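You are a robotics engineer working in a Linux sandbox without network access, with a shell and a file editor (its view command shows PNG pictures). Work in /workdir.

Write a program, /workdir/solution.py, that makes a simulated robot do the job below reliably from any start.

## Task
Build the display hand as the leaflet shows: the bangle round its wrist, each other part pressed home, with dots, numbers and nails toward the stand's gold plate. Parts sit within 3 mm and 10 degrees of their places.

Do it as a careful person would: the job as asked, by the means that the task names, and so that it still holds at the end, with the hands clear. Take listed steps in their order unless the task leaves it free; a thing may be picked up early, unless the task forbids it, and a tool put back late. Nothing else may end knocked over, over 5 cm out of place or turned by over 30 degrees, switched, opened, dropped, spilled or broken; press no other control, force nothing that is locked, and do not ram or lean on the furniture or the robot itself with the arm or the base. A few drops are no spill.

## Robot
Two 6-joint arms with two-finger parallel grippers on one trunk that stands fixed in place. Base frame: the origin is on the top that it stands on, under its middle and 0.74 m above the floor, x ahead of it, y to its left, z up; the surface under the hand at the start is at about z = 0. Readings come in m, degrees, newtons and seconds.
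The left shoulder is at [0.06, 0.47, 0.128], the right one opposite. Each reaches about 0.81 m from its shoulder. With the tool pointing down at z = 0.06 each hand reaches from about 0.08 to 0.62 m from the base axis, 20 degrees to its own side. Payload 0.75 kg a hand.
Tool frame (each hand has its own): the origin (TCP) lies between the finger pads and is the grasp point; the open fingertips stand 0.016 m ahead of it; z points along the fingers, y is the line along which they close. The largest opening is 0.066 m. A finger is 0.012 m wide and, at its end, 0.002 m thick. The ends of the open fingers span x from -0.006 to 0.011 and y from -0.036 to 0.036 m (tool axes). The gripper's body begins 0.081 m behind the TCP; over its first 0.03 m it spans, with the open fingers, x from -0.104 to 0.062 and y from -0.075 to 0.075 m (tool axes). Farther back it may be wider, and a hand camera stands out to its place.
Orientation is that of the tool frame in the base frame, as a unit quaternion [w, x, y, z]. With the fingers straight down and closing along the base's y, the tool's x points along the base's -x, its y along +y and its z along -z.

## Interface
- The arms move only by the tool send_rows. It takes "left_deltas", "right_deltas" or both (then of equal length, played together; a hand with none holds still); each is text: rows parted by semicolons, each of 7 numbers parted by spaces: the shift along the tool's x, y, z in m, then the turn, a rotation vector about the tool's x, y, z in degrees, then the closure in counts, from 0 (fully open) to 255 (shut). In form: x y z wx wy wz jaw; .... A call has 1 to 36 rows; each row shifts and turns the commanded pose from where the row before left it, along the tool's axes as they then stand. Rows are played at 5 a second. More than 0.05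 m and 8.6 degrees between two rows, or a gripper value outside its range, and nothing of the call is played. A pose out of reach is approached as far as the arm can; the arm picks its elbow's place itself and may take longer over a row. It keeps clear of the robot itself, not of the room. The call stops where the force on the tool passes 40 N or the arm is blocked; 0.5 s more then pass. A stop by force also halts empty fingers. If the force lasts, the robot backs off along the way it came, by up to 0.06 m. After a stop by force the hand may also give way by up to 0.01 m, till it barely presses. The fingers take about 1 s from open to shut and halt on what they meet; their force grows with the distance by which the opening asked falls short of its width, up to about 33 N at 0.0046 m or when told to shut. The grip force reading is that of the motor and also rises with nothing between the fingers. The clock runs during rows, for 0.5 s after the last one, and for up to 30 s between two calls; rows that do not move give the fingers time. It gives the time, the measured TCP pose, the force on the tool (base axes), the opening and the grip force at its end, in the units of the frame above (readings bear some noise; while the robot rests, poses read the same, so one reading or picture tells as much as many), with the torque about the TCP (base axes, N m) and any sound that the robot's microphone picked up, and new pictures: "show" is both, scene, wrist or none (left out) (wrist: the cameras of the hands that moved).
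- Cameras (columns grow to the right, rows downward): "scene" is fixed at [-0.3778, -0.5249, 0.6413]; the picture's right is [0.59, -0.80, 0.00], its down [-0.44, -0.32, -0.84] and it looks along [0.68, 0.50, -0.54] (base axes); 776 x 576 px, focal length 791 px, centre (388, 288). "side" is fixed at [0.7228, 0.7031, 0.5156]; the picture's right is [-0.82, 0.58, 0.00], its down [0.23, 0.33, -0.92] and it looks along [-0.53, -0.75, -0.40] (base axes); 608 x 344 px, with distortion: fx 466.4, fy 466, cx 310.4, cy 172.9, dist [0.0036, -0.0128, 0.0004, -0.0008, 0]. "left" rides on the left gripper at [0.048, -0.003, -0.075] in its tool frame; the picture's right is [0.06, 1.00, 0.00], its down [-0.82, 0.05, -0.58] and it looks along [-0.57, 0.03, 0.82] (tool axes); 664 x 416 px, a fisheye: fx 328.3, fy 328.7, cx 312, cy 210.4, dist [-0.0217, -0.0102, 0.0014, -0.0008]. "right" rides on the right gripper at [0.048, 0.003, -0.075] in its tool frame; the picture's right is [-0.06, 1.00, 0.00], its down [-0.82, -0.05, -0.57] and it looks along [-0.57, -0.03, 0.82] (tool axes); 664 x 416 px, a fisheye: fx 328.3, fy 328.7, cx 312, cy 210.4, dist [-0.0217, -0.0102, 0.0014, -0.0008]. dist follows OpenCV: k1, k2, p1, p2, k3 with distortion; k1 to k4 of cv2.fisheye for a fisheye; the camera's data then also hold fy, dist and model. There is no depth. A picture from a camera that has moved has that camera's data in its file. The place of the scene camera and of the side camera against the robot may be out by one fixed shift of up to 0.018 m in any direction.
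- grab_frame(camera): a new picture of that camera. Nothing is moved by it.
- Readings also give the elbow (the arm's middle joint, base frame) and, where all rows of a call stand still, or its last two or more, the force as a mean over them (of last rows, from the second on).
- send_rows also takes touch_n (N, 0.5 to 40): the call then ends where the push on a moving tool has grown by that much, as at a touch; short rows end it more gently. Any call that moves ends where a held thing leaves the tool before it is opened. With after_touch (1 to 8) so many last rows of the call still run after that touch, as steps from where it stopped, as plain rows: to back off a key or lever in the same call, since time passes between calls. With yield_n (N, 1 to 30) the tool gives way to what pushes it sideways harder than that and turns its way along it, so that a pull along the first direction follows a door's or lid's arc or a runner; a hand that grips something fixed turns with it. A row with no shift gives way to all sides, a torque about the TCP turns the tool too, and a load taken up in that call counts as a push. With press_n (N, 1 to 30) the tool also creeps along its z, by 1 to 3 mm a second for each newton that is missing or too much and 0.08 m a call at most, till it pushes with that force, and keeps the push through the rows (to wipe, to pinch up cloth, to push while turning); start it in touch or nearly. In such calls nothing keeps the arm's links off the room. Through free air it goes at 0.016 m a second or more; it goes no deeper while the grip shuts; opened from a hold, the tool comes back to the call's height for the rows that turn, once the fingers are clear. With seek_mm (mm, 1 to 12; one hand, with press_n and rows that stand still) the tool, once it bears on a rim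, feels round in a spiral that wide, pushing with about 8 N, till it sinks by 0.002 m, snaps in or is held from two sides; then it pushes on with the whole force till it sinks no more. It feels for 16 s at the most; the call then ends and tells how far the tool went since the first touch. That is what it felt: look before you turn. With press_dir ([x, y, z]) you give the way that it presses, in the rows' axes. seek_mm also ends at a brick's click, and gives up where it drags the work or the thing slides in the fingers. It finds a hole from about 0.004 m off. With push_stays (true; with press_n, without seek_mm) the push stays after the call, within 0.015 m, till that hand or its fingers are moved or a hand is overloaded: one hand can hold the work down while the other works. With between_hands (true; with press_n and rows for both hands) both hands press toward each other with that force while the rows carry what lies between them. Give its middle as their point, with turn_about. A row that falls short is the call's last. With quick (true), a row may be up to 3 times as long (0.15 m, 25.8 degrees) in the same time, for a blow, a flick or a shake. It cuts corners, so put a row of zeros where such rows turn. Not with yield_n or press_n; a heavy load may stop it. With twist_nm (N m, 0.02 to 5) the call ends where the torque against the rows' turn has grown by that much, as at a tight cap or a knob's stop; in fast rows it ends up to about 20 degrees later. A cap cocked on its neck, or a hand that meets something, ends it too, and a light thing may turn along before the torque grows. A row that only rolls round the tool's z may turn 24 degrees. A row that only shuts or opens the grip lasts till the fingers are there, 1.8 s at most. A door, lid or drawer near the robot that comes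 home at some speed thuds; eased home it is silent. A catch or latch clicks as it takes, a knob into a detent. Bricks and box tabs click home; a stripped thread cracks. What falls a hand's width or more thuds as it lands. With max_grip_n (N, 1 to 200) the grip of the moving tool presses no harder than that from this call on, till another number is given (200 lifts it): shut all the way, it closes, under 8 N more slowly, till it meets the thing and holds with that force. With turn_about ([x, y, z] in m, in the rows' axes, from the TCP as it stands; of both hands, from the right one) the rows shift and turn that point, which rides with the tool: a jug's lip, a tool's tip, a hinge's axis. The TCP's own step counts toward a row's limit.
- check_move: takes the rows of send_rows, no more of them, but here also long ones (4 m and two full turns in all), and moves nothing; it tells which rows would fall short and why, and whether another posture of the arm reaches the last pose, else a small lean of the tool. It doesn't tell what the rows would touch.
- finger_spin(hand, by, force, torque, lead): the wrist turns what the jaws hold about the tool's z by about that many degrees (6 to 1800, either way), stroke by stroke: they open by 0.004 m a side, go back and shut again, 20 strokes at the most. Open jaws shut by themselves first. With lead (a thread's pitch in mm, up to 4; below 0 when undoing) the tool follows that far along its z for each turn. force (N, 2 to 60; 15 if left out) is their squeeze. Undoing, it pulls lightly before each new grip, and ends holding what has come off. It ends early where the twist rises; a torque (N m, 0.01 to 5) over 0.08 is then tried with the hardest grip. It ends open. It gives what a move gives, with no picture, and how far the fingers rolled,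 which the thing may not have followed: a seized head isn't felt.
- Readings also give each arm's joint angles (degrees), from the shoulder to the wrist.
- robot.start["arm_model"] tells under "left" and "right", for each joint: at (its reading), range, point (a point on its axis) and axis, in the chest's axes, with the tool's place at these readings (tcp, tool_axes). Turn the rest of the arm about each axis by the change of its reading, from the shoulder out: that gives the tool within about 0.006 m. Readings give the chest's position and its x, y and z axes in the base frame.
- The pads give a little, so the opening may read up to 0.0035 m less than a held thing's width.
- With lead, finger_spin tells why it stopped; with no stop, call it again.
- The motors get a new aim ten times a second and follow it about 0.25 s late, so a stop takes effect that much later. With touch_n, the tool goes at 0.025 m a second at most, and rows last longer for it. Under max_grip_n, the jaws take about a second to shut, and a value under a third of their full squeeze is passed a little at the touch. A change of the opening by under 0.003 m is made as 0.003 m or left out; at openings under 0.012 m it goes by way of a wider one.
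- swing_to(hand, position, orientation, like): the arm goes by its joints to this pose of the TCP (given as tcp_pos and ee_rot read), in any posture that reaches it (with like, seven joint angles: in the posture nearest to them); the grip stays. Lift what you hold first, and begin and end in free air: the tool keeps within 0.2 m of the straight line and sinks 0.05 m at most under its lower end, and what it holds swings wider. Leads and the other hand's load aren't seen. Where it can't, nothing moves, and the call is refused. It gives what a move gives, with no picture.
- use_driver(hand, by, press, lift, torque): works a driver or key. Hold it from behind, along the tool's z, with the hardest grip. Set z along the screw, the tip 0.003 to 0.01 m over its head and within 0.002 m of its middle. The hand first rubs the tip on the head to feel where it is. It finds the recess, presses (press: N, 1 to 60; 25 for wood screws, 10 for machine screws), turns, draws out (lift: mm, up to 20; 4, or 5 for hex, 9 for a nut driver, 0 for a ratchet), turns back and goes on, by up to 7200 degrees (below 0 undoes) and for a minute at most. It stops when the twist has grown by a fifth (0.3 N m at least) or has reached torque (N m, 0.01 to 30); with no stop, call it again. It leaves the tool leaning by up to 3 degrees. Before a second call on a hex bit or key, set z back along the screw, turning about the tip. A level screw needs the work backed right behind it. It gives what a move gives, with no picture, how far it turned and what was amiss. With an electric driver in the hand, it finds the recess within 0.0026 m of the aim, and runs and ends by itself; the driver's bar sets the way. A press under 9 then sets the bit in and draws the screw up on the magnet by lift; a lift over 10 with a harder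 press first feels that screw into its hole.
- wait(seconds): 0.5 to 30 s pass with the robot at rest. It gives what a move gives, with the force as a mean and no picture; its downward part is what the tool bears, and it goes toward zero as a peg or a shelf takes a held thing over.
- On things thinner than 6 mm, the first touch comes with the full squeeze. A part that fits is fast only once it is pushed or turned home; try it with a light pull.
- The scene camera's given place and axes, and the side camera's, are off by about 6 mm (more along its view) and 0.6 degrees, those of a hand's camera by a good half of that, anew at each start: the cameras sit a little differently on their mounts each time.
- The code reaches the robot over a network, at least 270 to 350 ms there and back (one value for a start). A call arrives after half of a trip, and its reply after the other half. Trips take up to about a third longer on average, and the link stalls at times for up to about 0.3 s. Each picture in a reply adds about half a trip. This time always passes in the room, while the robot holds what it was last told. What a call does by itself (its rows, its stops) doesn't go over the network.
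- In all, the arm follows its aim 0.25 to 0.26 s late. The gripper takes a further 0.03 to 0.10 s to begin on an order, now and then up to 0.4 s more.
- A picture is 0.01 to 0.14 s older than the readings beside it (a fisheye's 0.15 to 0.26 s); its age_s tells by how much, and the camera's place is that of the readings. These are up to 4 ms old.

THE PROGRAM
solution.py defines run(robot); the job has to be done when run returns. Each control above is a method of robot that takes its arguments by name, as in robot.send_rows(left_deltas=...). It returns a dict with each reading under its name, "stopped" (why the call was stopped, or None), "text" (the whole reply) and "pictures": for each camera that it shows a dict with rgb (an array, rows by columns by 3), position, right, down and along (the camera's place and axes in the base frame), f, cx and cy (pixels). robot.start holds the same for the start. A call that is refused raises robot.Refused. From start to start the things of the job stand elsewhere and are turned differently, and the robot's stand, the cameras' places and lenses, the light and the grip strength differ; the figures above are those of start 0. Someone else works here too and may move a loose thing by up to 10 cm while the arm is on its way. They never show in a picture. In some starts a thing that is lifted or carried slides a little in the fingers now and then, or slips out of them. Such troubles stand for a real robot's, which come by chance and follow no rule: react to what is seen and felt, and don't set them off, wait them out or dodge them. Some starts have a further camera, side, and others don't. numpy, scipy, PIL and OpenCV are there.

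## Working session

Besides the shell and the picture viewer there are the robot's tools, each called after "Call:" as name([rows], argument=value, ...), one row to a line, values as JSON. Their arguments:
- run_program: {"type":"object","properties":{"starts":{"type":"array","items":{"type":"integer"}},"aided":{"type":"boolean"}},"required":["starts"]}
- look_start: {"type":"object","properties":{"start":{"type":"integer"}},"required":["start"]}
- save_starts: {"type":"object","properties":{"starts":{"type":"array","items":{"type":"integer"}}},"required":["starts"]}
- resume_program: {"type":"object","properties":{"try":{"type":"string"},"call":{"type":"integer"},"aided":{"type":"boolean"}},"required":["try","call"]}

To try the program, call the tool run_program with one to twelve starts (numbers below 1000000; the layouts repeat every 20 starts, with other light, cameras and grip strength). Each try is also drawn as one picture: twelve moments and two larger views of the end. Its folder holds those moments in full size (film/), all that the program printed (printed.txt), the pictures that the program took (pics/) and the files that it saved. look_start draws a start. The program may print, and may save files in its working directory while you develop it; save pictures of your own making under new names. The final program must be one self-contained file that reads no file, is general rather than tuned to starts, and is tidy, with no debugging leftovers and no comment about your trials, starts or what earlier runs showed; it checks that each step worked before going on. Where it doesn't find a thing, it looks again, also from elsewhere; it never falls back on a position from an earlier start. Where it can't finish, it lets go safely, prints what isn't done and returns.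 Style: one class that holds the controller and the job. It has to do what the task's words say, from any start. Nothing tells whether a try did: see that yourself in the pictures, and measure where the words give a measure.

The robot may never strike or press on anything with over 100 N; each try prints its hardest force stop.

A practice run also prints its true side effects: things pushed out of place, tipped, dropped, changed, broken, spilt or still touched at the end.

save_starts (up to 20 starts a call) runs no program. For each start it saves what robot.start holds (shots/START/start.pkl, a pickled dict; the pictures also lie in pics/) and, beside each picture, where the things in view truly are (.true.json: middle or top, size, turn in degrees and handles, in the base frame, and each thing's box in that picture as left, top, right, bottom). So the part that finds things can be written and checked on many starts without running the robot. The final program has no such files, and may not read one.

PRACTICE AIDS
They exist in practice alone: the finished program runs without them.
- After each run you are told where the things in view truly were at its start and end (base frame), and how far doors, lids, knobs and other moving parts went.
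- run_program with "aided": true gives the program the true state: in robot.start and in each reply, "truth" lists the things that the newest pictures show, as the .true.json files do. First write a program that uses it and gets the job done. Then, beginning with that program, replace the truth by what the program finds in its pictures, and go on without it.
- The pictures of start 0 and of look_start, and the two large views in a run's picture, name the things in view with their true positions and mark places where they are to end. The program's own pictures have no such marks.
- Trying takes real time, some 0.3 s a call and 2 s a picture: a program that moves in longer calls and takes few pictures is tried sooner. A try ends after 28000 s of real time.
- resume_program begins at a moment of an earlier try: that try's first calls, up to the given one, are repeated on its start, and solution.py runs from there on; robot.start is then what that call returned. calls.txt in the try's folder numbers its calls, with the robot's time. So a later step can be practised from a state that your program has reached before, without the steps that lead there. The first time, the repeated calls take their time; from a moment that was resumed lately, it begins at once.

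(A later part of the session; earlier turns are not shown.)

```bash
cd /workdir && cat src/b_models.py
```

```text
# ---------------------------------------------------------------- shapes, in mm
# Every part has its origin on its seat, z up, its front toward -y and the thumb's side toward -x.

# How an edge shows, going outward: the weight of any change, then of more light, warmth and red.
CUES = np.array([[1, 0, 0, 0], [0, 1, 0, 0], [0, -1, 0, 0], [0, 0, 1, 0], [0, 0, -1, 0],
                 [0, 0, 0.7, 0.7], [0.5, 0, -0.5, -0.5]])
ANY, DARK, BRIGHT, PALE, WARM, GREEN, SKIN = range(7)
UNSEEN = -1

# A finger's length, its radii from foot to top, its nail tip's radius and its socket on the palm.
DIGITS = {
    "thumb": (30, (9.34, 8.91, 9.18, 8.47), 8.3, (-56, 0, 46)),
    "little": (34, (7.03, 6.74, 6.92, 6.41), 6.33, (31.5, 0, 84)),
    "index": (44, (7.95, 7.64, 7.96, 7.37), 7.22, (-31.5, 0, 84)),
    "ring": (50, (7.78, 7.42, 7.68, 7.06), 6.96, (10.5, 0, 84)),
    "middle": (57, (8.29, 7.96, 8.17, 7.56), 7.35, (-10.5, 0, 84)),
}
# Colours as warmth and redness, and the colour of each finger's nail on the leaflet.
TINTS = {"black": (0.03, 0.01), "skin": (0.33, 0.05), "jade": (-0.17, -0.55), "red": (0.9, 0.85),
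         "pink": (0.25, 0.58), "gold": (0.68, -0.32), "purple": (-0.15, 0.9), "teal": (-0.48, -0.52)}
POLISH = {"thumb": "red", "index": "pink", "middle": "gold", "ring": "purple", "little": "teal"}


def oval(z, a, b=None, power=2.0, x=0.0, y=0.0, corners=32):
    angle = np.arange(corners) * 2 * np.pi / corners
    circle = np.c_[np.cos(angle), np.sin(angle)]
    flat = np.sign(circle) * np.abs(circle) ** (2 / power) * (a, b or a) + (x, y)
    return np.c_[flat, np.full(corners, z)]


def oblong(z, a, b=None, x=0.0, y=0.0):
    flat = np.array([[1, 1], [-1, 1], [-1, -1], [1, -1]]) * (a, b or a) + (x, y)
    return np.c_[flat, np.full(4, z)]


def hull_of(points, skin=False):
    planes = ConvexHull(points, qhull_options="QJ").equations
    middle = (points.min(0) + points.max(0)) / 2
    return Record(planes=planes[np.unique(planes.round(3), axis=0, return_index=True)[1]],
                  corners=points, middle=middle, skin=skin,
                  radius=np.linalg.norm(points - middle, axis=1).max())


def loft(rings, cue, top=UNSEEN, foot=None, closed=False):
    """The mesh edges of a body skinned over a stack of rings; cue tells how its outline shows."""
    rings = np.array(rings, float) * MM
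    size = rings.shape[1]
    ahead = np.roll(rings, -1, 1)
    faces = unit(np.cross(ahead[1:] - rings[:-1], rings[1:] - ahead[:-1]))
    lid = np.tile([0.0, 0.0, 1.0], (1, size, 1))
    bands = np.r_[faces[-1:], faces, faces[:1]] if closed else np.r_[-lid, faces, lid]
    start, end, one, other = (np.concatenate(pair).reshape(-1, 3) for pair in (
        (rings, rings[:-1]), (ahead, rings[1:]), (bands[:-1], np.roll(faces, 1, 1)),
        (bands[1:], faces)))
    outline, crease = np.full(len(start), cue), np.full(len(start), UNSEEN)
    outline[:size] = cue if foot is None else foot
    crease[(len(rings) - 1) * size:len(rings) * size] = top
    blocks = [rings[:, np.arange(k, k + 5) % size] for k in range(0, size, 4)] if closed else [rings]
    return Record(start=start, end=end, one=one, other=other, out=one + other, outline=outline,
                  crease=crease, hulls=[hull_of(block.reshape(-1, 3), cue == SKIN) for block in blocks])


def lines(start, end, out, facing, cue):
    """Edges drawn on a face, seen from the side that it is facing."""
    count = len(start)
    facing = np.tile(np.array(facing, float), (count, 1))
    return Record(start=np.array(start) * MM, end=np.array(end) * MM, one=facing, other=facing,
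                  out=np.array(out, float), outline=np.full(count, UNSEEN),
                  crease=np.full(count, cue), hulls=[])


def patch(ring, cue):
    ahead = np.roll(ring, -1, 0)
    return lines(ring, ahead, np.cross(ahead - ring, (0, 0, 1)), (0, 0, 1), cue)


def big_peg(z):
    peg = loft([oblong(z, 10.16, 6.15), oblong(z + 14.3, 10.16, 6.15), oblong(z + 16, 8.9, 5.1)],
               BRIGHT, foot=UNSEEN)
    peg.outline[12:16] = UNSEEN
    return peg


def shape_of(*pieces):
    shape = Record(**{key: np.concatenate([getattr(piece, key) for piece in pieces]) for key in
                      ("start", "end", "one", "other", "out", "outline", "crease")})
    shape.piece = np.concatenate([np.full(len(p.start), i) for i, p in enumerate(pieces)])
    shape.hulls = [(i, hull) for i, piece in enumerate(pieces) for hull in piece.hulls]
    points = np.concatenate([shape.start + share * (shape.end - shape.start)
                             for share in (0, 0.25, 0.5, 0.75)])
    shape.cloud = points[np.unique((points / (3 * MM)).round(), axis=0, return_index=True)[1]]
    return shape


def stand_shape():
    body = [oval(z, 78.4 - inset, 56 - inset, 2.95, corners=64)
            for z, inset in ((0, 0.8), (15.4, 0), (17, 1.5), (18, 4))]
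    return shape_of(loft(body, DARK), big_peg(18), patch(oblong(18.15, 22.5, 5.6, y=-46.8), WARM))


def wrist_shape():
    body = [oval(z, a, b, 2.25, corners=40)
            for z, a, b in ((0, 27.8, 20.95), (20, 25.95, 19.2), (40, 26.2, 19.1))]
    return shape_of(loft(body, SKIN, top=BRIGHT), big_peg(40))


def bangle_shape():
    rings = [oval(6 + 6.1 * np.sin(a), 33.85 + 4.37 * np.cos(a) - 2.49 * np.sin(a) ** 2, corners=40)
             for a in np.linspace(-np.pi, np.pi, 13)]
    return shape_of(loft(rings, GREEN, closed=True))


def palm_shape():
    body = [oval(z, a, b, power, corners=40) for z, a, b, power in (
        (0, 25.7, 19, 2.33), (10, 29.4, 18.8, 2.33), (22, 34.8, 17.7, 2.57), (36, 38.7, 16, 2.81),
        (50, 41.1, 14.35, 2.81), (66, 42, 12.5, 3.8), (84, 42, 10.2, 4.74))]
    ball = [oval(z, a, b, x=x) for z, a, b, x in (
        (12, 14.2, 14.2, -27.1), (20, 16.5, 15, -35), (28, 17, 14, -43.2), (37, 13.9, 11.9, -52.1),
        (46, 10.3, 10.3, -56))]
    sockets = [patch(oblong(z - 0.4, 3.95, 3.15, x=x), DARK) for *_, (x, _, z) in DIGITS.values()]
    return shape_of(loft(body, SKIN, top=ANY), loft(ball, SKIN, top=ANY), *sockets)


def finger_shape(length, radii):
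    body = [oval(length * k / 3, radius) for k, radius in enumerate(radii)]
    upper = [oblong(length, 3.15, 2.35), oblong(length + 7.7, 3.1, 2.3)]
    lower = [oblong(-10.7, 3.6, 2.8), oblong(0, 3.7, 2.9)]
    return shape_of(loft(body, SKIN, top=ANY), loft(upper, PALE, foot=UNSEEN), loft(lower, UNSEEN))


def nail_shape(radius):
    body = [oval(0, radius - 0.1)] + [oval(12.3 + 10.5 * np.sin(a), radius * np.cos(a))
                                      for a in np.linspace(0, 1.5, 7)]
    plate = [oval(z, radius * wide, 2.05 * thick, y=1.5 - radius, corners=16) for z, wide, thick in
             zip(np.linspace(8.4, 34, 5), (0.41, 0.79, 0.74, 0.58, 0.05), (0.6, 1, 1, 0.8, 0.2))]
    return shape_of(loft(body, SKIN), loft(plate, ANY))


# The gripper in its tool frame. A jaw's sections: z, then x from and to, y from and to past the opening.
JAW = ((15.9, -2.8, 6.9, 0, 1.8), (-10, -12.3, 12.1, 2.6, 13.3), (-40, -23.3, 20, 5.7, 27),
       (-81, -30, 30, 5.7, 35))
PINCH = np.array([2.0, 0.0, 13.0]) * MM


def jaw_edges(width):
    """Tip, inner and outer edge of both jaws, as the hand's camera sees them."""
    half = width / MM / 2
    start = np.array([[5, half, 15.9], [-3.4, half + 0.2, 14.2], [11.3, half + 11.5, -6.1]])
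    end = np.array([[-0.8, half, 15.9], [-21.2, half + 5.1, -34.4], [7.2, half + 2.4, 14.6]])
    out = np.array([[0, -1, 0], [0, -1, 0], [1, 1, 1]])
    return shape_of(*(lines(start * flip, end * flip, out * flip, (0, 0, 0), DARK)
                      for flip in ((1, 1, 1), (1, -1, 1))))


def jaw_shadow(width, side):
    """A jaw's outline with a rim round it, for leaving it out of the picture."""
    corners = np.array([[-30, 6.6, -62], [-3.2, -0.6, 16.5], [7.6, -0.6, 16.5], [7.6, 2.2, 16.5],
                        [12.8, 14, -9.5], [14, 24, -23], [20, 90, -52], [-10, 90, -90]])
    return (corners + (0, width / MM / 2, 0)) * (1, side, 1) * MM


def gripper_hulls(width):
    half = width / MM / 2
    jaw = np.array([(x, half + y, z) for z, *span in JAW for x in span[:2] for y in span[2:]])
    boxes = [np.array(list(product(*span)), float) for span in (
        ((-104, 62), (-75, 75), (-170, -81)), ((30, 70), (-25, 25), (-90, -62)))]
    return [hull_of(points * MM) for points in (jaw, jaw * (1, -1, 1), *boxes)]


def mark_of(centre, size, beside, facing, cue, strength):
    """A mark that tells a part's front: points on it and on either side of it."""
    points = np.array(list(product(*[np.linspace(-1, 1, 5)] * 3))) * size + centre
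    return Record(points=np.array([points, points + beside, points - beside]) * MM,
                  facing=np.array(facing), cue=cue, strength=strength)


def part_list():
    """For each part: its looks, what it goes on and where, how deep, and where it is pinched."""
    parts = {}

    def add(name, kind, shape, tint, spots, mark, floor, host=None, seat=(0, 0, 0), depth=0,
            pinches=(), width=0):
        parts[name] = Record(
            kind=kind, shape=shape, tint=np.array(TINTS[tint]), spots=np.array(spots) * MM, mark=mark,
            floor=floor * MM, host=host, seat=frame(np.array(seat) * MM), depth=depth * MM,
            pinches=np.array(pinches) * MM, width=width * MM)

    add("stand", "stand", stand_shape(), "black", oval(18, 62, 32, corners=8),
        mark_of((0, -46.8, 18), (7, 3, 0), (33, 0, 0), (0, 0, 1), WARM, 0.13), 0)
    add("wrist", "wrist", wrist_shape(), "skin", oval(30, 19, 12, corners=6),
        mark_of((0, -19.6, 28), (2, 0, 2), (9, 0, 0), (0, -1, 0), WARM, 0.13), 4,
        "stand", (0, 0, 18), 16, [(0, 0, 45.5)], 12.3)
    add("bangle", "bangle", bangle_shape(), "jade", oval(6, 33.85, corners=8), None, 4,
        "stand", (0, 0, 18), 56, [(0, 33.85, 6.5), (0, -33.85, 6.5)], 8.7)
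    add("palm", "palm", palm_shape(), "skin", [(0, 0, 20), (-25, 0, 60), (25, 0, 60), (-48, 0, 33)],
        None, 4, "wrist", (0, 0, 40), 16, [(0, 0, 72)], 24)
    for name, (length, radii, _, socket) in DIGITS.items():
        add(name, "finger", finger_shape(length, radii), "skin", [(0, 0, 3), (0, 0, length / 3)],
            mark_of((0, -radii[0] + 0.4, 8), (2.5, 0, 2.8), (0, 0, 6.3), (0, -1, 0), DARK, 0.07), 17,
            "palm", socket, 11, [(0, 0, length - 9), (0, 0, length - 5)], 2 * radii[3] + 0.3)
    for name, (length, _, radius, _) in DIGITS.items():
        add(name + " nail", "nail", nail_shape(radius), POLISH[name],
            [(x, 1 - radius, z) for x in (-1.5, 1.5) for z in (22, 27)], None, 4,
            name, (0, 0, length), 8, [(0, 0, 8.5)], 2 * radius + 0.4)
    return parts


def rests_of(part):
    """The poses in which a part may stand, seen from the table beneath it."""
    turns = {"stand": range(0, 360, 15), "wrist": range(0, 180, 20), "palm": range(0, 360, 15),
             "nail": range(0, 360, 45)}.get(part.kind, [90])
    return [upright(0, 0, part.floor, turn * DEG) for turn in turns]


def grasps_of(part):
    """The poses that the jaws may take on a part, each with how awkward it is."""
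    tilts, rolls = (0, 10, 18, 26, 34), (0,)
    azimuths = range(0, 360, 15) if part.kind in ("finger", "nail") else (0, 180)
    if part.kind == "palm":
        rolls = (0, -7, 7)
    for pinch, azimuth, tilt, roll in product(part.pinches, azimuths, tilts, rolls):
        awkward = ((tilt - 5) / 20) ** 2 + abs(roll) / 3
        if part.kind == "bangle":
            roll = -20 * np.sign(pinch[1]) * np.cos(azimuth * DEG)
        yield awkward, frame(pinch) @ pointing(azimuth * DEG, tilt * DEG, roll * DEG) @ frame(-PINCH)
```

```bash
cd /workdir && cat src/c_vision.py src/d_misc.py
```

```text
# ---------------------------------------------------------------- pictures

def view_of(picture):
    rgb = cv2.GaussianBlur(picture["rgb"].astype(np.float32), (0, 0), 0.7)
    red, green, blue = np.moveaxis(rgb, 2, 0)
    light = 0.3 * red + 0.5 * green + 0.2 * blue
    tones = np.dstack([light, (red - blue) / (light + 15), (red - 2 * green + blue) / (light + 15)])
    soft = cv2.GaussianBlur(tones, (0, 0), 2)
    scale = np.dstack([2 / (soft[..., 0] + 25), np.full(light.shape + (2,), 2.0)]).astype(np.float32)
    return Record(
        rgb=rgb, tones=tones, slopes=[np.gradient(soft, axis=axis) * scale for axis in (1, 0)],
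        focal=np.array([picture["f"], picture["fy"]]), bend=np.array(picture["dist"][:4]),
        centre=np.array([picture["cx"], picture["cy"]]), size=np.array(light.shape[::-1]),
        hidden=np.zeros(light.shape, np.uint8))


def project(view, points):
    """Fisheye pixels of points in the camera's frame."""
    aside = np.maximum(np.hypot(points[..., 0], points[..., 1]), 1e-9)
    angle = np.arctan2(aside, points[..., 2])
    bent = angle * np.polyval(np.r_[view.bend[::-1], 1], np.minimum(angle ** 2, 2))
    return points[..., :2] * (bent / aside)[..., None] * view.focal + view.centre


def rays_of(view, pixels):
    flat = (np.asarray(pixels, float) - view.centre) / view.focal
    angle = bent = np.maximum(np.linalg.norm(flat, axis=-1, keepdims=True), 1e-9)
    for _ in range(8):
        angle = bent / np.polyval(np.r_[view.bend[::-1], 1], angle ** 2)
    return np.concatenate([flat * np.sin(angle) / bent, np.cos(angle)], -1)


def lookup(image, pixels):
    return cv2.remap(image, np.asarray(pixels, np.float32), None, cv2.INTER_LINEAR,
                     borderMode=cv2.BORDER_REPLICATE)


def in_sight(view, pixels):
    column, row = np.moveaxis(np.clip(pixels.round().astype(int), 0, view.size - 1), -1, 0)
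    return (np.all((pixels > 3) & (pixels < view.size - 4), -1) & (view.hidden[row, column] == 0)
            & (np.linalg.norm(pixels - view.centre, axis=-1) < 330))


def pierced(hull, eye, points):
    """For the rays from an eye through points: how far past each one they enter a convex body."""
    length = np.linalg.norm(points - eye, axis=1)
    rays = (points - eye) / length[:, None]
    toward = hull.middle - eye
    past = np.full(len(points), np.inf)
    near = toward @ toward - (rays @ toward) ** 2 < (hull.radius + MM) ** 2
    if near.any():
        rate = rays[near] @ hull.planes[:, :3].T
        at = (0.4 * MM - hull.planes @ np.r_[eye, 1]) / np.where(rate == 0, 1e-9, rate)
        enter, leave = np.where(rate < 0, at, -1).max(1), np.where(rate >= 0, at, 9).min(1)
        past[near] = np.where((enter < leave) & (leave > 0), enter - length[near], np.inf)
    return past


def showing(shape, pose, others, points, piece, skin):
    """Which points of a shape are neither hidden nor, being skin, seen against more skin."""
    clear = np.ones(len(points), bool)
    for other, place in [(shape, pose)] + others:
        back = inverse(place)
        local = apply(back @ pose, points)
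        for number, hull in other.hulls:
            past = pierced(hull, back[:3, 3], local)
            lost = (past < -2 * MM) | (past < 1) & skin & hull.skin
            clear &= ~lost | (other is shape) & (piece == number)
    return clear


def outline(view, shape, pose, others, gap=3.0):
    """Points along those edges of a shape that the camera sees, a gap of pixels apart."""
    sight = inverse(pose)[:3, 3] - shape.start
    one, other = (np.sum(normal * sight, 1) >= 0 for normal in (shape.one, shape.other))
    cue = np.where(one != other, shape.outline, UNSEEN)
    cue = np.where((cue == UNSEEN) & (one | other), shape.crease, cue)
    edge = np.flatnonzero(cue != UNSEEN)
    ends = project(view, apply(pose, [shape.start[edge], shape.end[edge]]))
    length = np.minimum(np.linalg.norm(ends[1] - ends[0], axis=1), 400)
    marks = np.arange(gap / 2, length.sum(), gap)
    index = np.searchsorted(length.cumsum(), marks)
    edge, share = edge[index], (length.cumsum()[index] - marks) / length[index]
    along = shape.end[edge] - shape.start[edge]
    points = shape.end[edge] - share[:, None] * along
    keep = in_sight(view, project(view, apply(pose, points)))
    keep[keep] = showing(shape, pose, others, points[keep], shape.piece[edge[keep]],
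                         cue[edge[keep]] == SKIN)
    out = shape.out[edge]
    crease = (one & other)[edge] & np.any(shape.one != shape.other, 1)[edge]
    out[crease] = shape.one[edge[crease]] * (1, 1, 0)
    return Record(points=points[keep], along=along[keep], out=out[keep], cue=cue[edge[keep]])


def drawn(view, edges, pose):
    """The edge points' pixels, their outward normals and their motion with a step of the pose."""
    points = apply(pose, edges.points)
    pixels = project(view, points)
    rates = np.stack([project(view, points + 1e-5 * axis) - pixels for axis in pose[:3, :3].T], -1)
    rates /= 1e-5
    normals = unit(np.einsum("nij,nj->ni", rates, edges.along))[:, ::-1] * (1, -1)
    normals *= np.where(np.einsum("ni,nij,nj->n", normals, rates, edges.out) < 0, -1, 1)[:, None]
    return pixels, normals, np.concatenate([rates, np.cross(edges.points[:, None], rates)], -1)


def contrast(change, cue):
    """How well changes of tone (points by tries by 3) agree with each point's cue."""
    size = np.sqrt(np.square(change) @ np.array([1, 1, 3], np.float32))
    return CUES[cue, :1] * size + np.einsum("nmk,nk->nm", change, CUES[cue, 1:])


def nearest_edges(view, pixels, normals, cue, reach):
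    """For each point: how far along its normal the likeliest edge lies, and how clear that is."""
    steps = np.arange(-reach - 3, reach + 3.1, 0.5)
    line = pixels[:, None] + normals[:, None] * steps[:, None]
    tones = sum(lookup(view.tones, line + k * normals[:, None, ::-1] * (1, -1)) for k in (-1, 0, 1)) / 3
    change = 2 * gaussian_filter1d(tones, 1.5, axis=1, order=1)
    change[..., 0] /= uniform_filter1d(tones[..., 0], 9, axis=1) + 25
    fit = contrast(change, cue)
    before, here, after = fit[:, :-2], fit[:, 1:-1], fit[:, 2:]
    steps = steps[1:-1]
    peaks = (here >= before) & (here > after) & (here > 0) & (np.abs(steps) <= reach)
    score = np.sqrt(here * peaks) * np.exp(-0.5 * (steps / (0.8 * reach)) ** 2)
    best = np.arange(len(pixels)), score.argmax(1)
    bow = np.minimum(before + after - 2 * here, -1e-9)[best]
    offsets = steps[best[1]] + 0.5 * np.clip(0.5 * (before - after)[best] / bow, -1, 1)
    return offsets, np.clip((here[best] - 0.012) / 0.04, 0, 1) * peaks[best]


def evidence(view, drawing, cue, steps):
    """How well a drawn outline lies on edges after each of some small steps of its pose."""
    pixels, normals, rates = drawing
    spots = (pixels[:, None] + np.swapaxes(rates @ steps.T, 1, 2)).astype(np.float32)
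    change = sum(lookup(slope, spots) * part[:, None, None].astype(np.float32)
                 for slope, part in zip(view.slopes, normals.T))
    return np.tanh(np.maximum(contrast(change, cue), 0) / 0.05).mean(0)


def thinned(edges, most):
    few = slice(None, None, len(edges.cue) // most + 1)
    return Record(**{key: value[few] for key, value in vars(edges).items()})


def rough_fit(view, edges, pose, prior, spread):
    """The pose near this one whose outline lies best on edges, by a narrowing random search."""
    drawing = drawn(view, edges, pose)
    metric = np.einsum("nij,nik->jk", drawing[2], drawing[2]) / len(edges.cue)
    stiffness = np.linalg.inv(spread)
    random = np.random.default_rng(0)
    best = np.zeros((1, 6))
    for width in (60, 10, 5, 2.5):
        root = np.linalg.cholesky(np.linalg.inv(stiffness / 1.5 + metric / width ** 2))
        tries = np.r_[best, best[random.integers(len(best), size=400)]
                      + random.normal(size=(400, 6)) @ root.T]
        away = tries + step_to(prior, pose)
        cost = 0.004 * np.sum(away @ stiffness * away, 1) - evidence(view, drawing, edges.cue, tries)
        best = tries[np.argsort(cost)[:16]]
    return moved(pose, best[0])


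def fine_fit(view, edges, pose, prior, spread, reaches):
    """Pulls the outline onto the edges. It may also lie a little outside or inside them all round."""
    stiffness = np.linalg.inv(spread)
    swell = 0.0
    for reach in reaches:
        pixels, normals, rates = drawn(view, edges, pose)
        offsets, clear = nearest_edges(view, pixels + swell * normals, normals, edges.cue, reach)
        slope = np.c_[np.einsum("ni,nij->nj", normals, rates), np.ones(len(pixels))]
        offsets, step = offsets + swell, np.r_[np.zeros(6), swell]
        for scale in (reach, reach / 2, reach / 3):
            miss = offsets - slope @ step
            weight = clear / (1 + (miss / max(scale, 0.8)) ** 2) ** 2
            info, pull = (slope.T * weight) @ slope, (slope.T * weight) @ offsets
            info[6, 6] += 1 / 0.3 ** 2
            held = np.r_[stiffness @ step_to(prior, pose), 0]
            step = np.linalg.solve(info + np.pad(stiffness, (0, 1)), pull - held)
        fit = Record(
            at=pose, pose=moved(pose, step[:6]), count=len(pixels),
            info=info[:6, :6] - np.outer(info[6, :6], info[6, :6]) / info[6, 6],
            pull=pull[:6] - info[6, :6] * pull[6] / info[6, 6],
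            quality=np.mean(np.minimum(2 * clear, 1) * np.exp(-0.5 * (offsets - slope @ step) ** 2)))
        pose, swell = fit.pose, step[6]
    return fit


def match(view, shape, prior, spread, others):
    """Fits a shape's pose in the camera's frame to the picture; None if too little of it shows."""
    pose = prior
    edges = outline(view, shape, pose, others, 5.0)
    if len(edges.cue) < 8:
        return None
    rates = drawn(view, edges, pose)[2]
    if np.einsum("nij,jk,nik->n", rates, spread, rates).mean() > 3 ** 2:
        pose = rough_fit(view, thinned(edges, 80), pose, prior, spread)
    for reaches in ((5, 4), (3, 2, 2)):
        edges = outline(view, shape, pose, others)
        if len(edges.cue) < 12:
            return None
        fit = fine_fit(view, edges, pose, prior, spread, reaches)
        pose = fit.pose
    return fit


def colouring(view, part, points):
    """How like a part's own colour the picture is at points (spots by tries by 3) before the camera."""
    pixels = project(view, points)
    size = np.linalg.norm(part.tint)
    way = part.tint / size
    off = lookup(view.tones, pixels)[..., 1:] - part.tint
    off = np.hypot(off @ way / (0.1 + 0.4 * size), off @ (way[::-1] * (1, -1)) / (0.1 + 0.15 * size))
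    return np.mean(np.exp(-0.5 * off ** 2) * in_sight(view, pixels), 0)


def marking(view, mark, pose):
    """How plainly a mark shows: above 1 if it is there. Where it is out of sight, 0.5."""
    points = apply(pose, mark.points)
    pixels = project(view, points)
    if not in_sight(view, pixels).all() or unit(points[0].mean(0)) @ pose[:3, :3] @ mark.facing > -0.3:
        return 0.5
    tones = lookup(view.tones, pixels)
    level = tones / (tones[0, :, 0].mean() + 25, 1, 1) @ CUES[mark.cue, 1:]
    return (np.median(level[1:], 1).min() - np.percentile(level[0], 20)) / mark.strength


def scan(view, camera, part, rests, centre, radius, count):
    """The likeliest poses of a part that is in one of its rests somewhere round a point."""
    size = np.ptp(part.shape.cloud[:, :2], axis=0).max()
    cell = 24 * MM if size < 30 * MM else 39 * MM
    shifts = np.array(list(product(*[np.linspace(-cell / 2, cell / 2, 13)] * 2, [0])))
    back, found = inverse(camera), []
    for x, y in product(np.arange(-radius, radius + cell / 2, cell), repeat=2):
        for rest in rests if np.hypot(x, y) < radius + cell else []:
            place = shifted(rest, (centre[0] + x, centre[1] + y, 0))
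            colour = colouring(view, part, apply(back, apply(place, part.spots)[:, None] + shifts))
            if colour.max() < 0.3:
                continue
            edges = thinned(outline(view, part.shape, back @ place, []), 60)
            if len(edges.cue) > 10:
                score = np.sqrt(colour) * evidence(view, drawn(view, edges, back @ place), edges.cue,
                                                   np.c_[shifts @ rest[:3, :3], 0 * shifts])
                found.append((score.max(), shifted(place, shifts[score.argmax()])))
    best = []
    for score, pose in sorted(found, key=lambda option: -option[0]):
        if len(best) < count and score > 0.2 and all(
                np.abs(step_to(pose, other) / ([cell / 2] * 3 + [1] * 3)).max() > 1 for other in best):
            best.append(pose)
    return best
# ---------------------------------------------------------------- readings and distances

def tool_reading(reply, hand):
    turn = Rotation.from_quat(np.roll(reply[hand + "_ee_rot"], -1))
    return frame(reply[hand + "_tcp_pos"], turn.as_rotvec())


def camera_reading(picture):
    return from_axes([picture[key] for key in ("right", "down", "along")], picture["position"])


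def clearance(pose, bulk, cloud):
    """The least distance of convex bodies at a pose from a cloud of points and from the trays."""
    least = 0.05
    for hull, place in bulk:
        place = pose @ place
        near = cloud[np.sum((cloud - apply(place, hull.middle)) ** 2, 1) < (hull.radius + least) ** 2]
        if len(near):
            depth = apply(inverse(place), near) @ hull.planes[:, :3].T + hull.planes[:, 3]
            least = min(least, depth.max(1).min())
        least = min(least, apply(place, hull.corners)[:, 2].min() - FLOOR)
    return least
```

```bash
cd /workdir && cat src/e_core.py
```

```text
# ---------------------------------------------------------------- the job

FLOOR = 4 * MM
ROOM = 15 * MM
WOBBLE = doubt(0.4, 0.4, 0.4, 0.15, 0.15, 0.15)
SHAPE_ERROR = doubt(0.15, 0.15, 0.2, 0.25, 0.25, 0.4)
GAP = 5 * MM
# The jaws' play on each side before the grip and after it, and the first straight lift.
SPARE = {"wrist": (7 * MM, 3 * MM), "bangle": (3.5 * MM, 2.2 * MM), "palm": (7 * MM, 4 * MM),
         "finger": (6 * MM, 2.5 * MM), "nail": (6 * MM, 2.5 * MM)}
LIFT = {"wrist": 16 * MM, "bangle": 16 * MM, "palm": 16 * MM, "finger": 18 * MM, "nail": 16 * MM}
UP = np.array([0.0, 0.0, 1.0])
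U = np.array([MM] * 3 + [DEG] * 3)  #dbg
TRUNK = np.concatenate([oval(z, radius, x=x, corners=16) for z, radius, x in (
    (20, 47, 0), (50, 47, 0), (80, 40, 0), (110, 30, -5), (150, 25, -15), (190, 25, -25))]) * MM


class Builder:
    def __init__(self, robot):
        self.robot = robot
        self.parts = part_list()
        self.arms = {}
        self.nodes = {}
        self.cov = np.zeros((0, 0))
        self.found = set()
        self.built = []
        for hand in ("left", "right"):
            self.set_up(hand, robot.start)

    def set_up(self, hand, start):
        chain = chain_of(start, hand)
        arm = self.arms[hand] = Record(
            chain=chain, joints=chain.rest, bias=np.zeros(6), anchored=False, load=None,
            rising=LAG_RISING.copy(), falling=LAG_FALLING.copy(), opening=OPENING,
            mount=inverse(tool_reading(start, hand)) @ camera_reading(start["pictures"][hand]))
        self.place(hand + " base", None, chain.shoulder, doubt(4, 4, 2, 0.5, 0.5, 0.5))
        self.place(hand + " joints", hand + " base", None, np.diag(JOINT_ERROR ** 2))
        self.place(hand + " tool", hand + " joints", np.eye(4), WOBBLE)
        self.place(hand + " camera", hand + " tool", arm.mount, doubt(3.5, 3.5, 3.5, 0.5, 0.5, 0.5))
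        self.place(hand + " jaws", hand + " tool", frame((1.05 * MM, 0.15 * MM, -0.27 * MM)),
                   doubt(0.4, 0.4, 0.4, 0.25, 0.25, 0.25))
        self.take_in(hand, start)

    # ------------------------------------------------------------ where things are

    def place(self, name, parent, pose, spread):
        """Enters a frame afresh, with its pose on its parent and the doubt about that."""
        if name not in self.nodes:
            self.nodes[name] = Record(slot=slice(len(self.cov), len(self.cov) + 6))
            self.cov = np.pad(self.cov, (0, 6))
        node = self.nodes[name]
        node.parent, node.pose = parent, pose
        self.cov[node.slot] = self.cov[:, node.slot] = 0
        self.cov[node.slot, node.slot] = spread

    def loosen(self, name, spread):
        slot = self.nodes[name].slot
        self.cov[slot, slot] += spread

    def trace(self, name):
        """A frame's pose in the room, and its steps for each unknown of the filter."""
        if name is None:
            return np.eye(4), np.zeros((6, len(self.cov)))
        node = self.nodes[name]
        pose, own = node.pose, np.eye(6)
        if pose is None:
            arm = self.arms[name.split()[0]]
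            pose, own = forward(arm.chain, arm.joints + arm.bias)
        above, rates = self.trace(node.parent)
        rates = adjoint(inverse(pose)) @ rates
        rates[:, node.slot] += own
        return above @ pose, rates

    def between(self, origin, name):
        """The same as seen from another frame."""
        (start, start_rates), (end, end_rates) = self.trace(origin), self.trace(name)
        pose = inverse(start) @ end
        return pose, end_rates - adjoint(inverse(pose)) @ start_rates

    def pose(self, name, origin=None):
        return self.between(origin, name)[0]

    def hang(self, name, parent):
        """Lets a frame ride on another one from now on."""
        node = self.nodes[name]
        change = np.eye(len(self.cov))
        node.pose, change[node.slot] = self.between(parent, name)
        node.parent = parent
        self.cov = change @ self.cov @ change.T

    def fuse(self, origin, name, fit, error=SHAPE_ERROR):
        """Takes in a measurement of one frame's pose as seen from another."""
        done = np.zeros(len(self.cov))
        for _ in range(2):
            pose, rates = self.between(origin, name)
            spread = rates @ self.cov @ rates.T + error
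            gain = self.cov @ rates.T @ np.linalg.inv(np.eye(6) + fit.info @ spread)
            change = gain @ (fit.pull + fit.info @ (step_to(pose, fit.at) + rates @ done)) - done
            done += change
            for key, node in self.nodes.items():
                if node.pose is None:
                    self.arms[key.split()[0]].bias += change[node.slot]
                else:
                    node.pose = moved(node.pose, change[node.slot])
        self.cov -= gain @ fit.info @ rates @ self.cov
        self.cov = (self.cov + self.cov.T) / 2

    def known(self):
        """The parts whose places are known: those found, unless what they sit on is lost."""
        return [name for name in self.parts
                if name in self.found and ("stand" in self.found or name not in self.built)]

    # ------------------------------------------------------------ looking

    def photograph(self, hand):
        arm = self.arms[hand]
        picture = self.robot.grab_frame(camera=hand)["pictures"][hand]
        self.stand_at(hand, camera_reading(picture) @ inverse(arm.mount))
        view = view_of(picture)
        view.hand, view.camera = hand, hand + " camera"
        self.dbg_view(view, picture)  #dbg
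        fit = None if arm.load else self.fitted(view, hand + " jaws", shape=jaw_edges(arm.width))
        if fit is not None and fit.quality > 0.5:
            self.fuse(view.camera, hand + " jaws", fit)
        jaws = self.pose(hand + " jaws", view.camera)
        for side in (1, -1):
            corners = project(view, apply(jaws, jaw_shadow(arm.width, side)))
            cv2.fillPoly(view.hidden, [corners.round().astype(np.int32)], 1)
        arm.view = view
        return view

    def in_the_way(self, view, name):
        return [(self.parts[other].shape, self.pose(other, view.camera))
                for other in self.known() if other != name]

    def fitted(self, view, name, slack=0, shape=None):
        """Matches a thing where it is expected, allowing for some more doubt than the filter has."""
        pose, rates = self.between(view.camera, name)
        return match(view, shape or self.parts[name].shape, pose,
                     rates @ self.cov @ rates.T + SHAPE_ERROR + slack,
                     [] if shape else self.in_the_way(view, name))

    def slack(self, name):
        """How a thing may have shifted unnoticed: in the jaws, on its peg or on the table."""
        parent = self.nodes[name].parent
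        if parent is None:
            return doubt(5, 5, 0.5, 0.5, 0.5, 5)
        if parent in self.parts:
            return doubt(3, 3, 3, 4, 4, 0) if name == "bangle" else doubt(0.3, 0.3, 4, 1, 1, 0)
        return self.in_jaws(name, doubt(3, 0.3, 4, 3 if name == "bangle" else 1, 7, 4))

    def in_jaws(self, name, spread):
        """A doubt given along the jaws' axes at their tips, as a doubt about the held part."""
        carry = adjoint(inverse(self.nodes[name].pose) @ frame(PINCH))
        return carry @ spread @ carry.T

    def see(self, view, name):
        """True if a part shows about where it is expected, False if not, None if it is out of sight."""
        fit = self.fitted(view, name)
        if fit is not None and fit.quality < 0.8:
            other = self.fitted(view, name, self.slack(name))
            if other is not None and other.count > 35 and other.quality > max(fit.quality + 0.12, 0.58):
                self.note('  shifted', name, '%.2f -> %.2f' % (fit.quality, other.quality), step_to(self.pose(name, view.camera), other.pose) / U)  #dbg
                self.loosen(name, self.slack(name))
                fit = other
        self.dbg_fit(view, name, fit)  #dbg
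        if fit is not None and fit.quality > 0.5:
            self.fuse(view.camera, name, fit)
            return True
        return None if fit is None or fit.count < 30 else False

    def look(self, hand, names):
        view = self.photograph(hand)
        return {name: self.see(view, name) for name in names}

    # ------------------------------------------------------------ moving

    def stand_at(self, hand, tool):
        """Notes the arm's pose. Part of its error is new after a move, the more the longer that was."""
        arm, node = self.arms[hand], self.nodes[hand + " tool"]
        joints = backward(arm.chain, inverse(arm.chain.shoulder) @ tool, arm.joints)
        if joints is None:
            return
        kept = np.exp(-np.linalg.norm(joints - getattr(arm, "before", joints)))
        node.pose = moved(np.eye(4), kept * step_to(np.eye(4), node.pose))
        self.cov[node.slot] *= kept
        self.cov[:, node.slot] *= kept
        self.cov[node.slot, node.slot] += (1 - kept ** 2) * WOBBLE
        arm.joints = arm.before = joints

    def take_in(self, hand, reply):
        arm = self.arms[hand]
        arm.joints = np.array(reply[hand + "_joint angles"])[JOINTS] * DEG
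        arm.width = reply[hand + "_width"]
        arm.force = np.array(reply[hand + "_wrist_force"])
        self.stand_at(hand, tool_reading(reply, hand))
        if reply["stopped"] or not arm.anchored:
            arm.asked, arm.anchored = arm.joints, False

    def jaws_at(self, hand, joints):
        arm = self.arms[hand]
        base, tool, jaws = (self.nodes[f"{hand} {key}"].pose for key in ("base", "tool", "jaws"))
        return base @ forward(arm.chain, joints + arm.bias)[0] @ tool @ jaws

    def joints_for(self, hand, pose, seed=None):
        """The readings at which the jaws truly stand at a pose; None if that is out of reach."""
        arm = self.arms[hand]
        base, tool, jaws = (self.nodes[f"{hand} {key}"].pose for key in ("base", "tool", "jaws"))
        joints = backward(arm.chain, inverse(base) @ pose @ inverse(tool @ jaws),
                          None if seed is None else seed + arm.bias)
        return None if joints is None else joints - arm.bias

    def reaches(self, hand, pose, seed=None):
        joints = self.joints_for(hand, pose, seed)
        return joints if allowed(self.arms[hand].chain, joints) else None

    def swing(self, hand, joints):
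        """Goes to joint angles by the robot's own path; after that the command is known exactly."""
        arm = self.arms[hand]
        asked = joints + (arm.rising + arm.falling) / 2
        tool = arm.chain.shoulder @ forward(arm.chain, asked)[0]
        reply = self.robot.swing_to(
            hand=hand, position=tool[:3, 3].tolist(), like=np.insert(asked / DEG, 2, 0).tolist(),
            orientation=np.roll(Rotation.from_matrix(tool[:3, :3]).as_quat(), 1).tolist())
        arm.asked, arm.anchored = asked, True
        self.take_in(hand, reply)

    def send(self, hand, commands, **options):
        """Plays joint commands as rows, with the jaws at the arm's opening."""
        arm = self.arms[hand]
        count = int(np.clip(round(255 * (1 - arm.opening / OPENING)), 0, 255))
        rows, last = [], forward(arm.chain, arm.asked)[0]
        for command in commands:
            step = step_to(last, forward(arm.chain, command)[0])
            pieces = int(max(np.linalg.norm(step[:3]) / 0.047, np.linalg.norm(step[3:]) / (8.2 * DEG)))
            for joints in np.linspace(arm.asked, command, pieces + 2)[1:]:
                tool = forward(arm.chain, joints)[0]
                step = step_to(last, tool) / [1, 1, 1, DEG, DEG, DEG]
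                rows.append(" ".join(f"{value:.6f}" for value in step) + f" {count}")
                last = tool
            arm.asked = command
        for first in range(0, len(rows), 36):
            reply = self.robot.send_rows(**{hand + "_deltas": "; ".join(rows[first:first + 36])},
                                         **options)
            self.take_in(hand, reply)
            if reply["stopped"]:
                return False
        return True

    def drive(self, hand, path, push=None):
        """Follows a path of joint angles. Each command leads its joint by what friction and weight
        take from it; in free air that lead is learned. A push adds what bends the joints to a force."""
        arm = self.arms[hand]
        lead, last, way = arm.asked - arm.joints, arm.joints, np.zeros(6)
        if push is not None:
            lead = np.clip(lead, arm.falling, arm.rising)
        commands = []
        for joints in path:
            going = np.abs(joints - last) > 0.015 * DEG
            way, last = np.where(going, np.sign(joints - last), way), np.where(going, joints, last)
            lead = np.select([way > 0, way < 0], [arm.rising, arm.falling], lead)
            commands.append(joints + lead)
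        if push is not None:
            commands = np.array(commands) + push
        done = self.send(hand, list(commands) + [commands[-1]])
        if done and push is None:
            lag = arm.asked - arm.joints
            for known, side in ((arm.rising, 1), (arm.falling, -1)):
                known += (way == side) * 0.7 * np.clip(lag - known, -0.7 * DEG, 0.7 * DEG)
        return done

    def eased(self, start, end, pace):
        """Shares of a move from rest to rest, one for each row."""
        step = step_to(start, end)
        rows = 1 + int(1.5 * max(np.linalg.norm(step[:3]) / pace, np.linalg.norm(step[3:]) / (7 * DEG)))
        return (1 - np.cos(np.linspace(0, np.pi, rows + 1)[1:])) / 2

    def line(self, hand, poses, pace=0.012):
        """Joint angles that take the jaws in straight lines through poses."""
        joints, start, path = self.arms[hand].joints, self.pose(hand + " jaws"), []
        for end in poses:
            for share in self.eased(start, end, pace):
                joints = self.joints_for(hand, moved(start, share * step_to(start, end)), joints)
                if joints is None:
                    raise RuntimeError("a move leads out of reach")
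                path.append(joints)
            start = end
        return path

    def go(self, hand, *poses, pace=0.012):
        if not self.drive(hand, self.line(hand, poses, pace)):
            raise RuntimeError("the hand met something")

    def settle(self, hand, name, goal, within, pace=0.012):
        """Brings a frame that rides on the jaws to a pose, and makes up for what it falls short."""
        for _ in range(5):
            self.go(hand, goal @ self.pose(hand + " jaws", name), pace=pace)
            miss = step_to(goal, self.pose(name))
            shift = goal[:3, :3] @ miss[:3]
            self.note('  settle', name, shift / MM, miss[3:] / DEG, 'F', self.arms[hand].force)  #dbg
            if (np.hypot(*shift[:2]) < within and abs(shift[2]) < 1.3 * MM
                    and np.linalg.norm(miss[3:]) < 0.8 * DEG):
                return

    def grip(self, hand, opening):
        arm = self.arms[hand]
        arm.opening = opening
        self.send(hand, [arm.asked])

    # ------------------------------------------------------------ keeping clear

    def obstacles(self, without=None):
        return np.concatenate([TRUNK] + [apply(self.pose(name), self.parts[name].shape.cloud)
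                                         for name in self.known() if name != without])

    def bulk(self, width, name=None, held=None):
        """The convex bodies that move with the jaws, each with its pose on them."""
        bodies = [(hull, np.eye(4)) for hull in gripper_hulls(width)]
        if name:
            bodies += [(hull, held) for _, hull in self.parts[name].shape.hulls]
        return bodies

    def way_out(self, hand, pose, bulk, cloud):
        """A pose in free air that the jaws reach from this one in a straight line; None if none."""
        joints = self.reaches(hand, pose)
        least = min(clearance(pose, bulk, cloud) - 0.5 * MM, 3 * MM)
        around = [(np.cos(a), np.sin(a), 0.3) for a in np.arange(12) * np.pi / 6]
        homeward = self.arms[hand].chain.shoulder[:3, 3] - pose[:3, 3]
        for way in [UP, -pose[:3, 2]] + sorted(unit(np.array(around)), key=lambda w: -w @ homeward):
            for distance in np.arange(4, 100, 4) * MM:
                there = shifted(pose, way * distance)
                room = clearance(there, bulk, cloud)
                if room < least or room >= ROOM:
                    break
            if room >= ROOM and joints is not None and self.reaches(hand, there, joints) is not None:
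                return there
        return None

    def travel(self, hand, goal):
        """Moves through free air to a pose of the jaws, round whatever stands between."""
        arm = self.arms[hand]
        if not arm.anchored:
            self.swing(hand, arm.joints)
        held = self.pose(arm.load, hand + " jaws") if arm.load else None
        bulk, cloud = self.bulk(max(arm.width, arm.opening), arm.load, held), self.obstacles(arm.load)
        ends = [(self.pose(hand + " jaws"), arm.joints), (goal, self.reaches(hand, goal))]
        if ends[1][1] is None:
            raise RuntimeError("a place is out of reach")
        least = min([clearance(pose, bulk, cloud) for pose, _ in ends] + [ROOM]) - 2 * MM
        detours = []
        for pose, joints in ends:
            home = unit((arm.chain.shoulder[:3, 3] - pose[:3, 3]) * (1, 1, 0))
            axes = np.array([home, np.cross(UP, home), UP]) * MM
            stops = [self.reaches(hand, shifted(pose, shift @ axes), joints) for shift in np.array([
                (0, 0, 30), (0, 0, 70), (0, 0, 130), (60, 0, 30), (110, 0, 70), (30, 80, 20),
                (30, -80, 20), (100, 100, 30), (100, -100, 30)])]
            detours.append([joints] + [stop for stop in stops if stop is not None])
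        routes = [(arm.joints, first, second, ends[1][1]) for first, second in product(*detours)]
        routes.sort(key=lambda route: np.linalg.norm(np.diff(route, axis=0)[:, :3], axis=1).sum())
        free = {}

        def leg_is_free(leg, start, end, spare):
            key = (leg, start.tobytes(), end.tobytes())
            if key not in free:
                steps = 2 + int(np.abs((end - start) * (1, 1, 1, 0.4, 0.4, 0.2)).max() / (1.2 * DEG))
                free[key] = all(
                    clearance(self.jaws_at(hand, start + share * (end - start)), bulk, cloud)
                    >= least + spare * min(share, 1 - share, 0.25) * 4 for share in np.linspace(0, 1, steps))
            return free[key]

        for route in routes:
            legs = list(zip(route, route[1:]))
            spare = min(15 * MM, np.abs(route[2] - route[1])[:3].max() * 0.03)
            if all(leg_is_free(k, *legs[k], spare * (k == 1)) for k in (0, 2, 1)):
                break
        else:
            raise RuntimeError("no free way")
        path = []
        for start, end in legs:
            if np.any(start != end):
                rows = 2 + int(1.4 * np.abs((end - start) / (5, 6, 7, 8, 8, 8)).max() / DEG)
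                path += [start + (end - start) * (1 - np.cos(a)) / 2
                         for a in np.linspace(0, np.pi, rows + 1)[1:]]
        if not self.drive(hand, path):
            raise RuntimeError("the hand met something")
```

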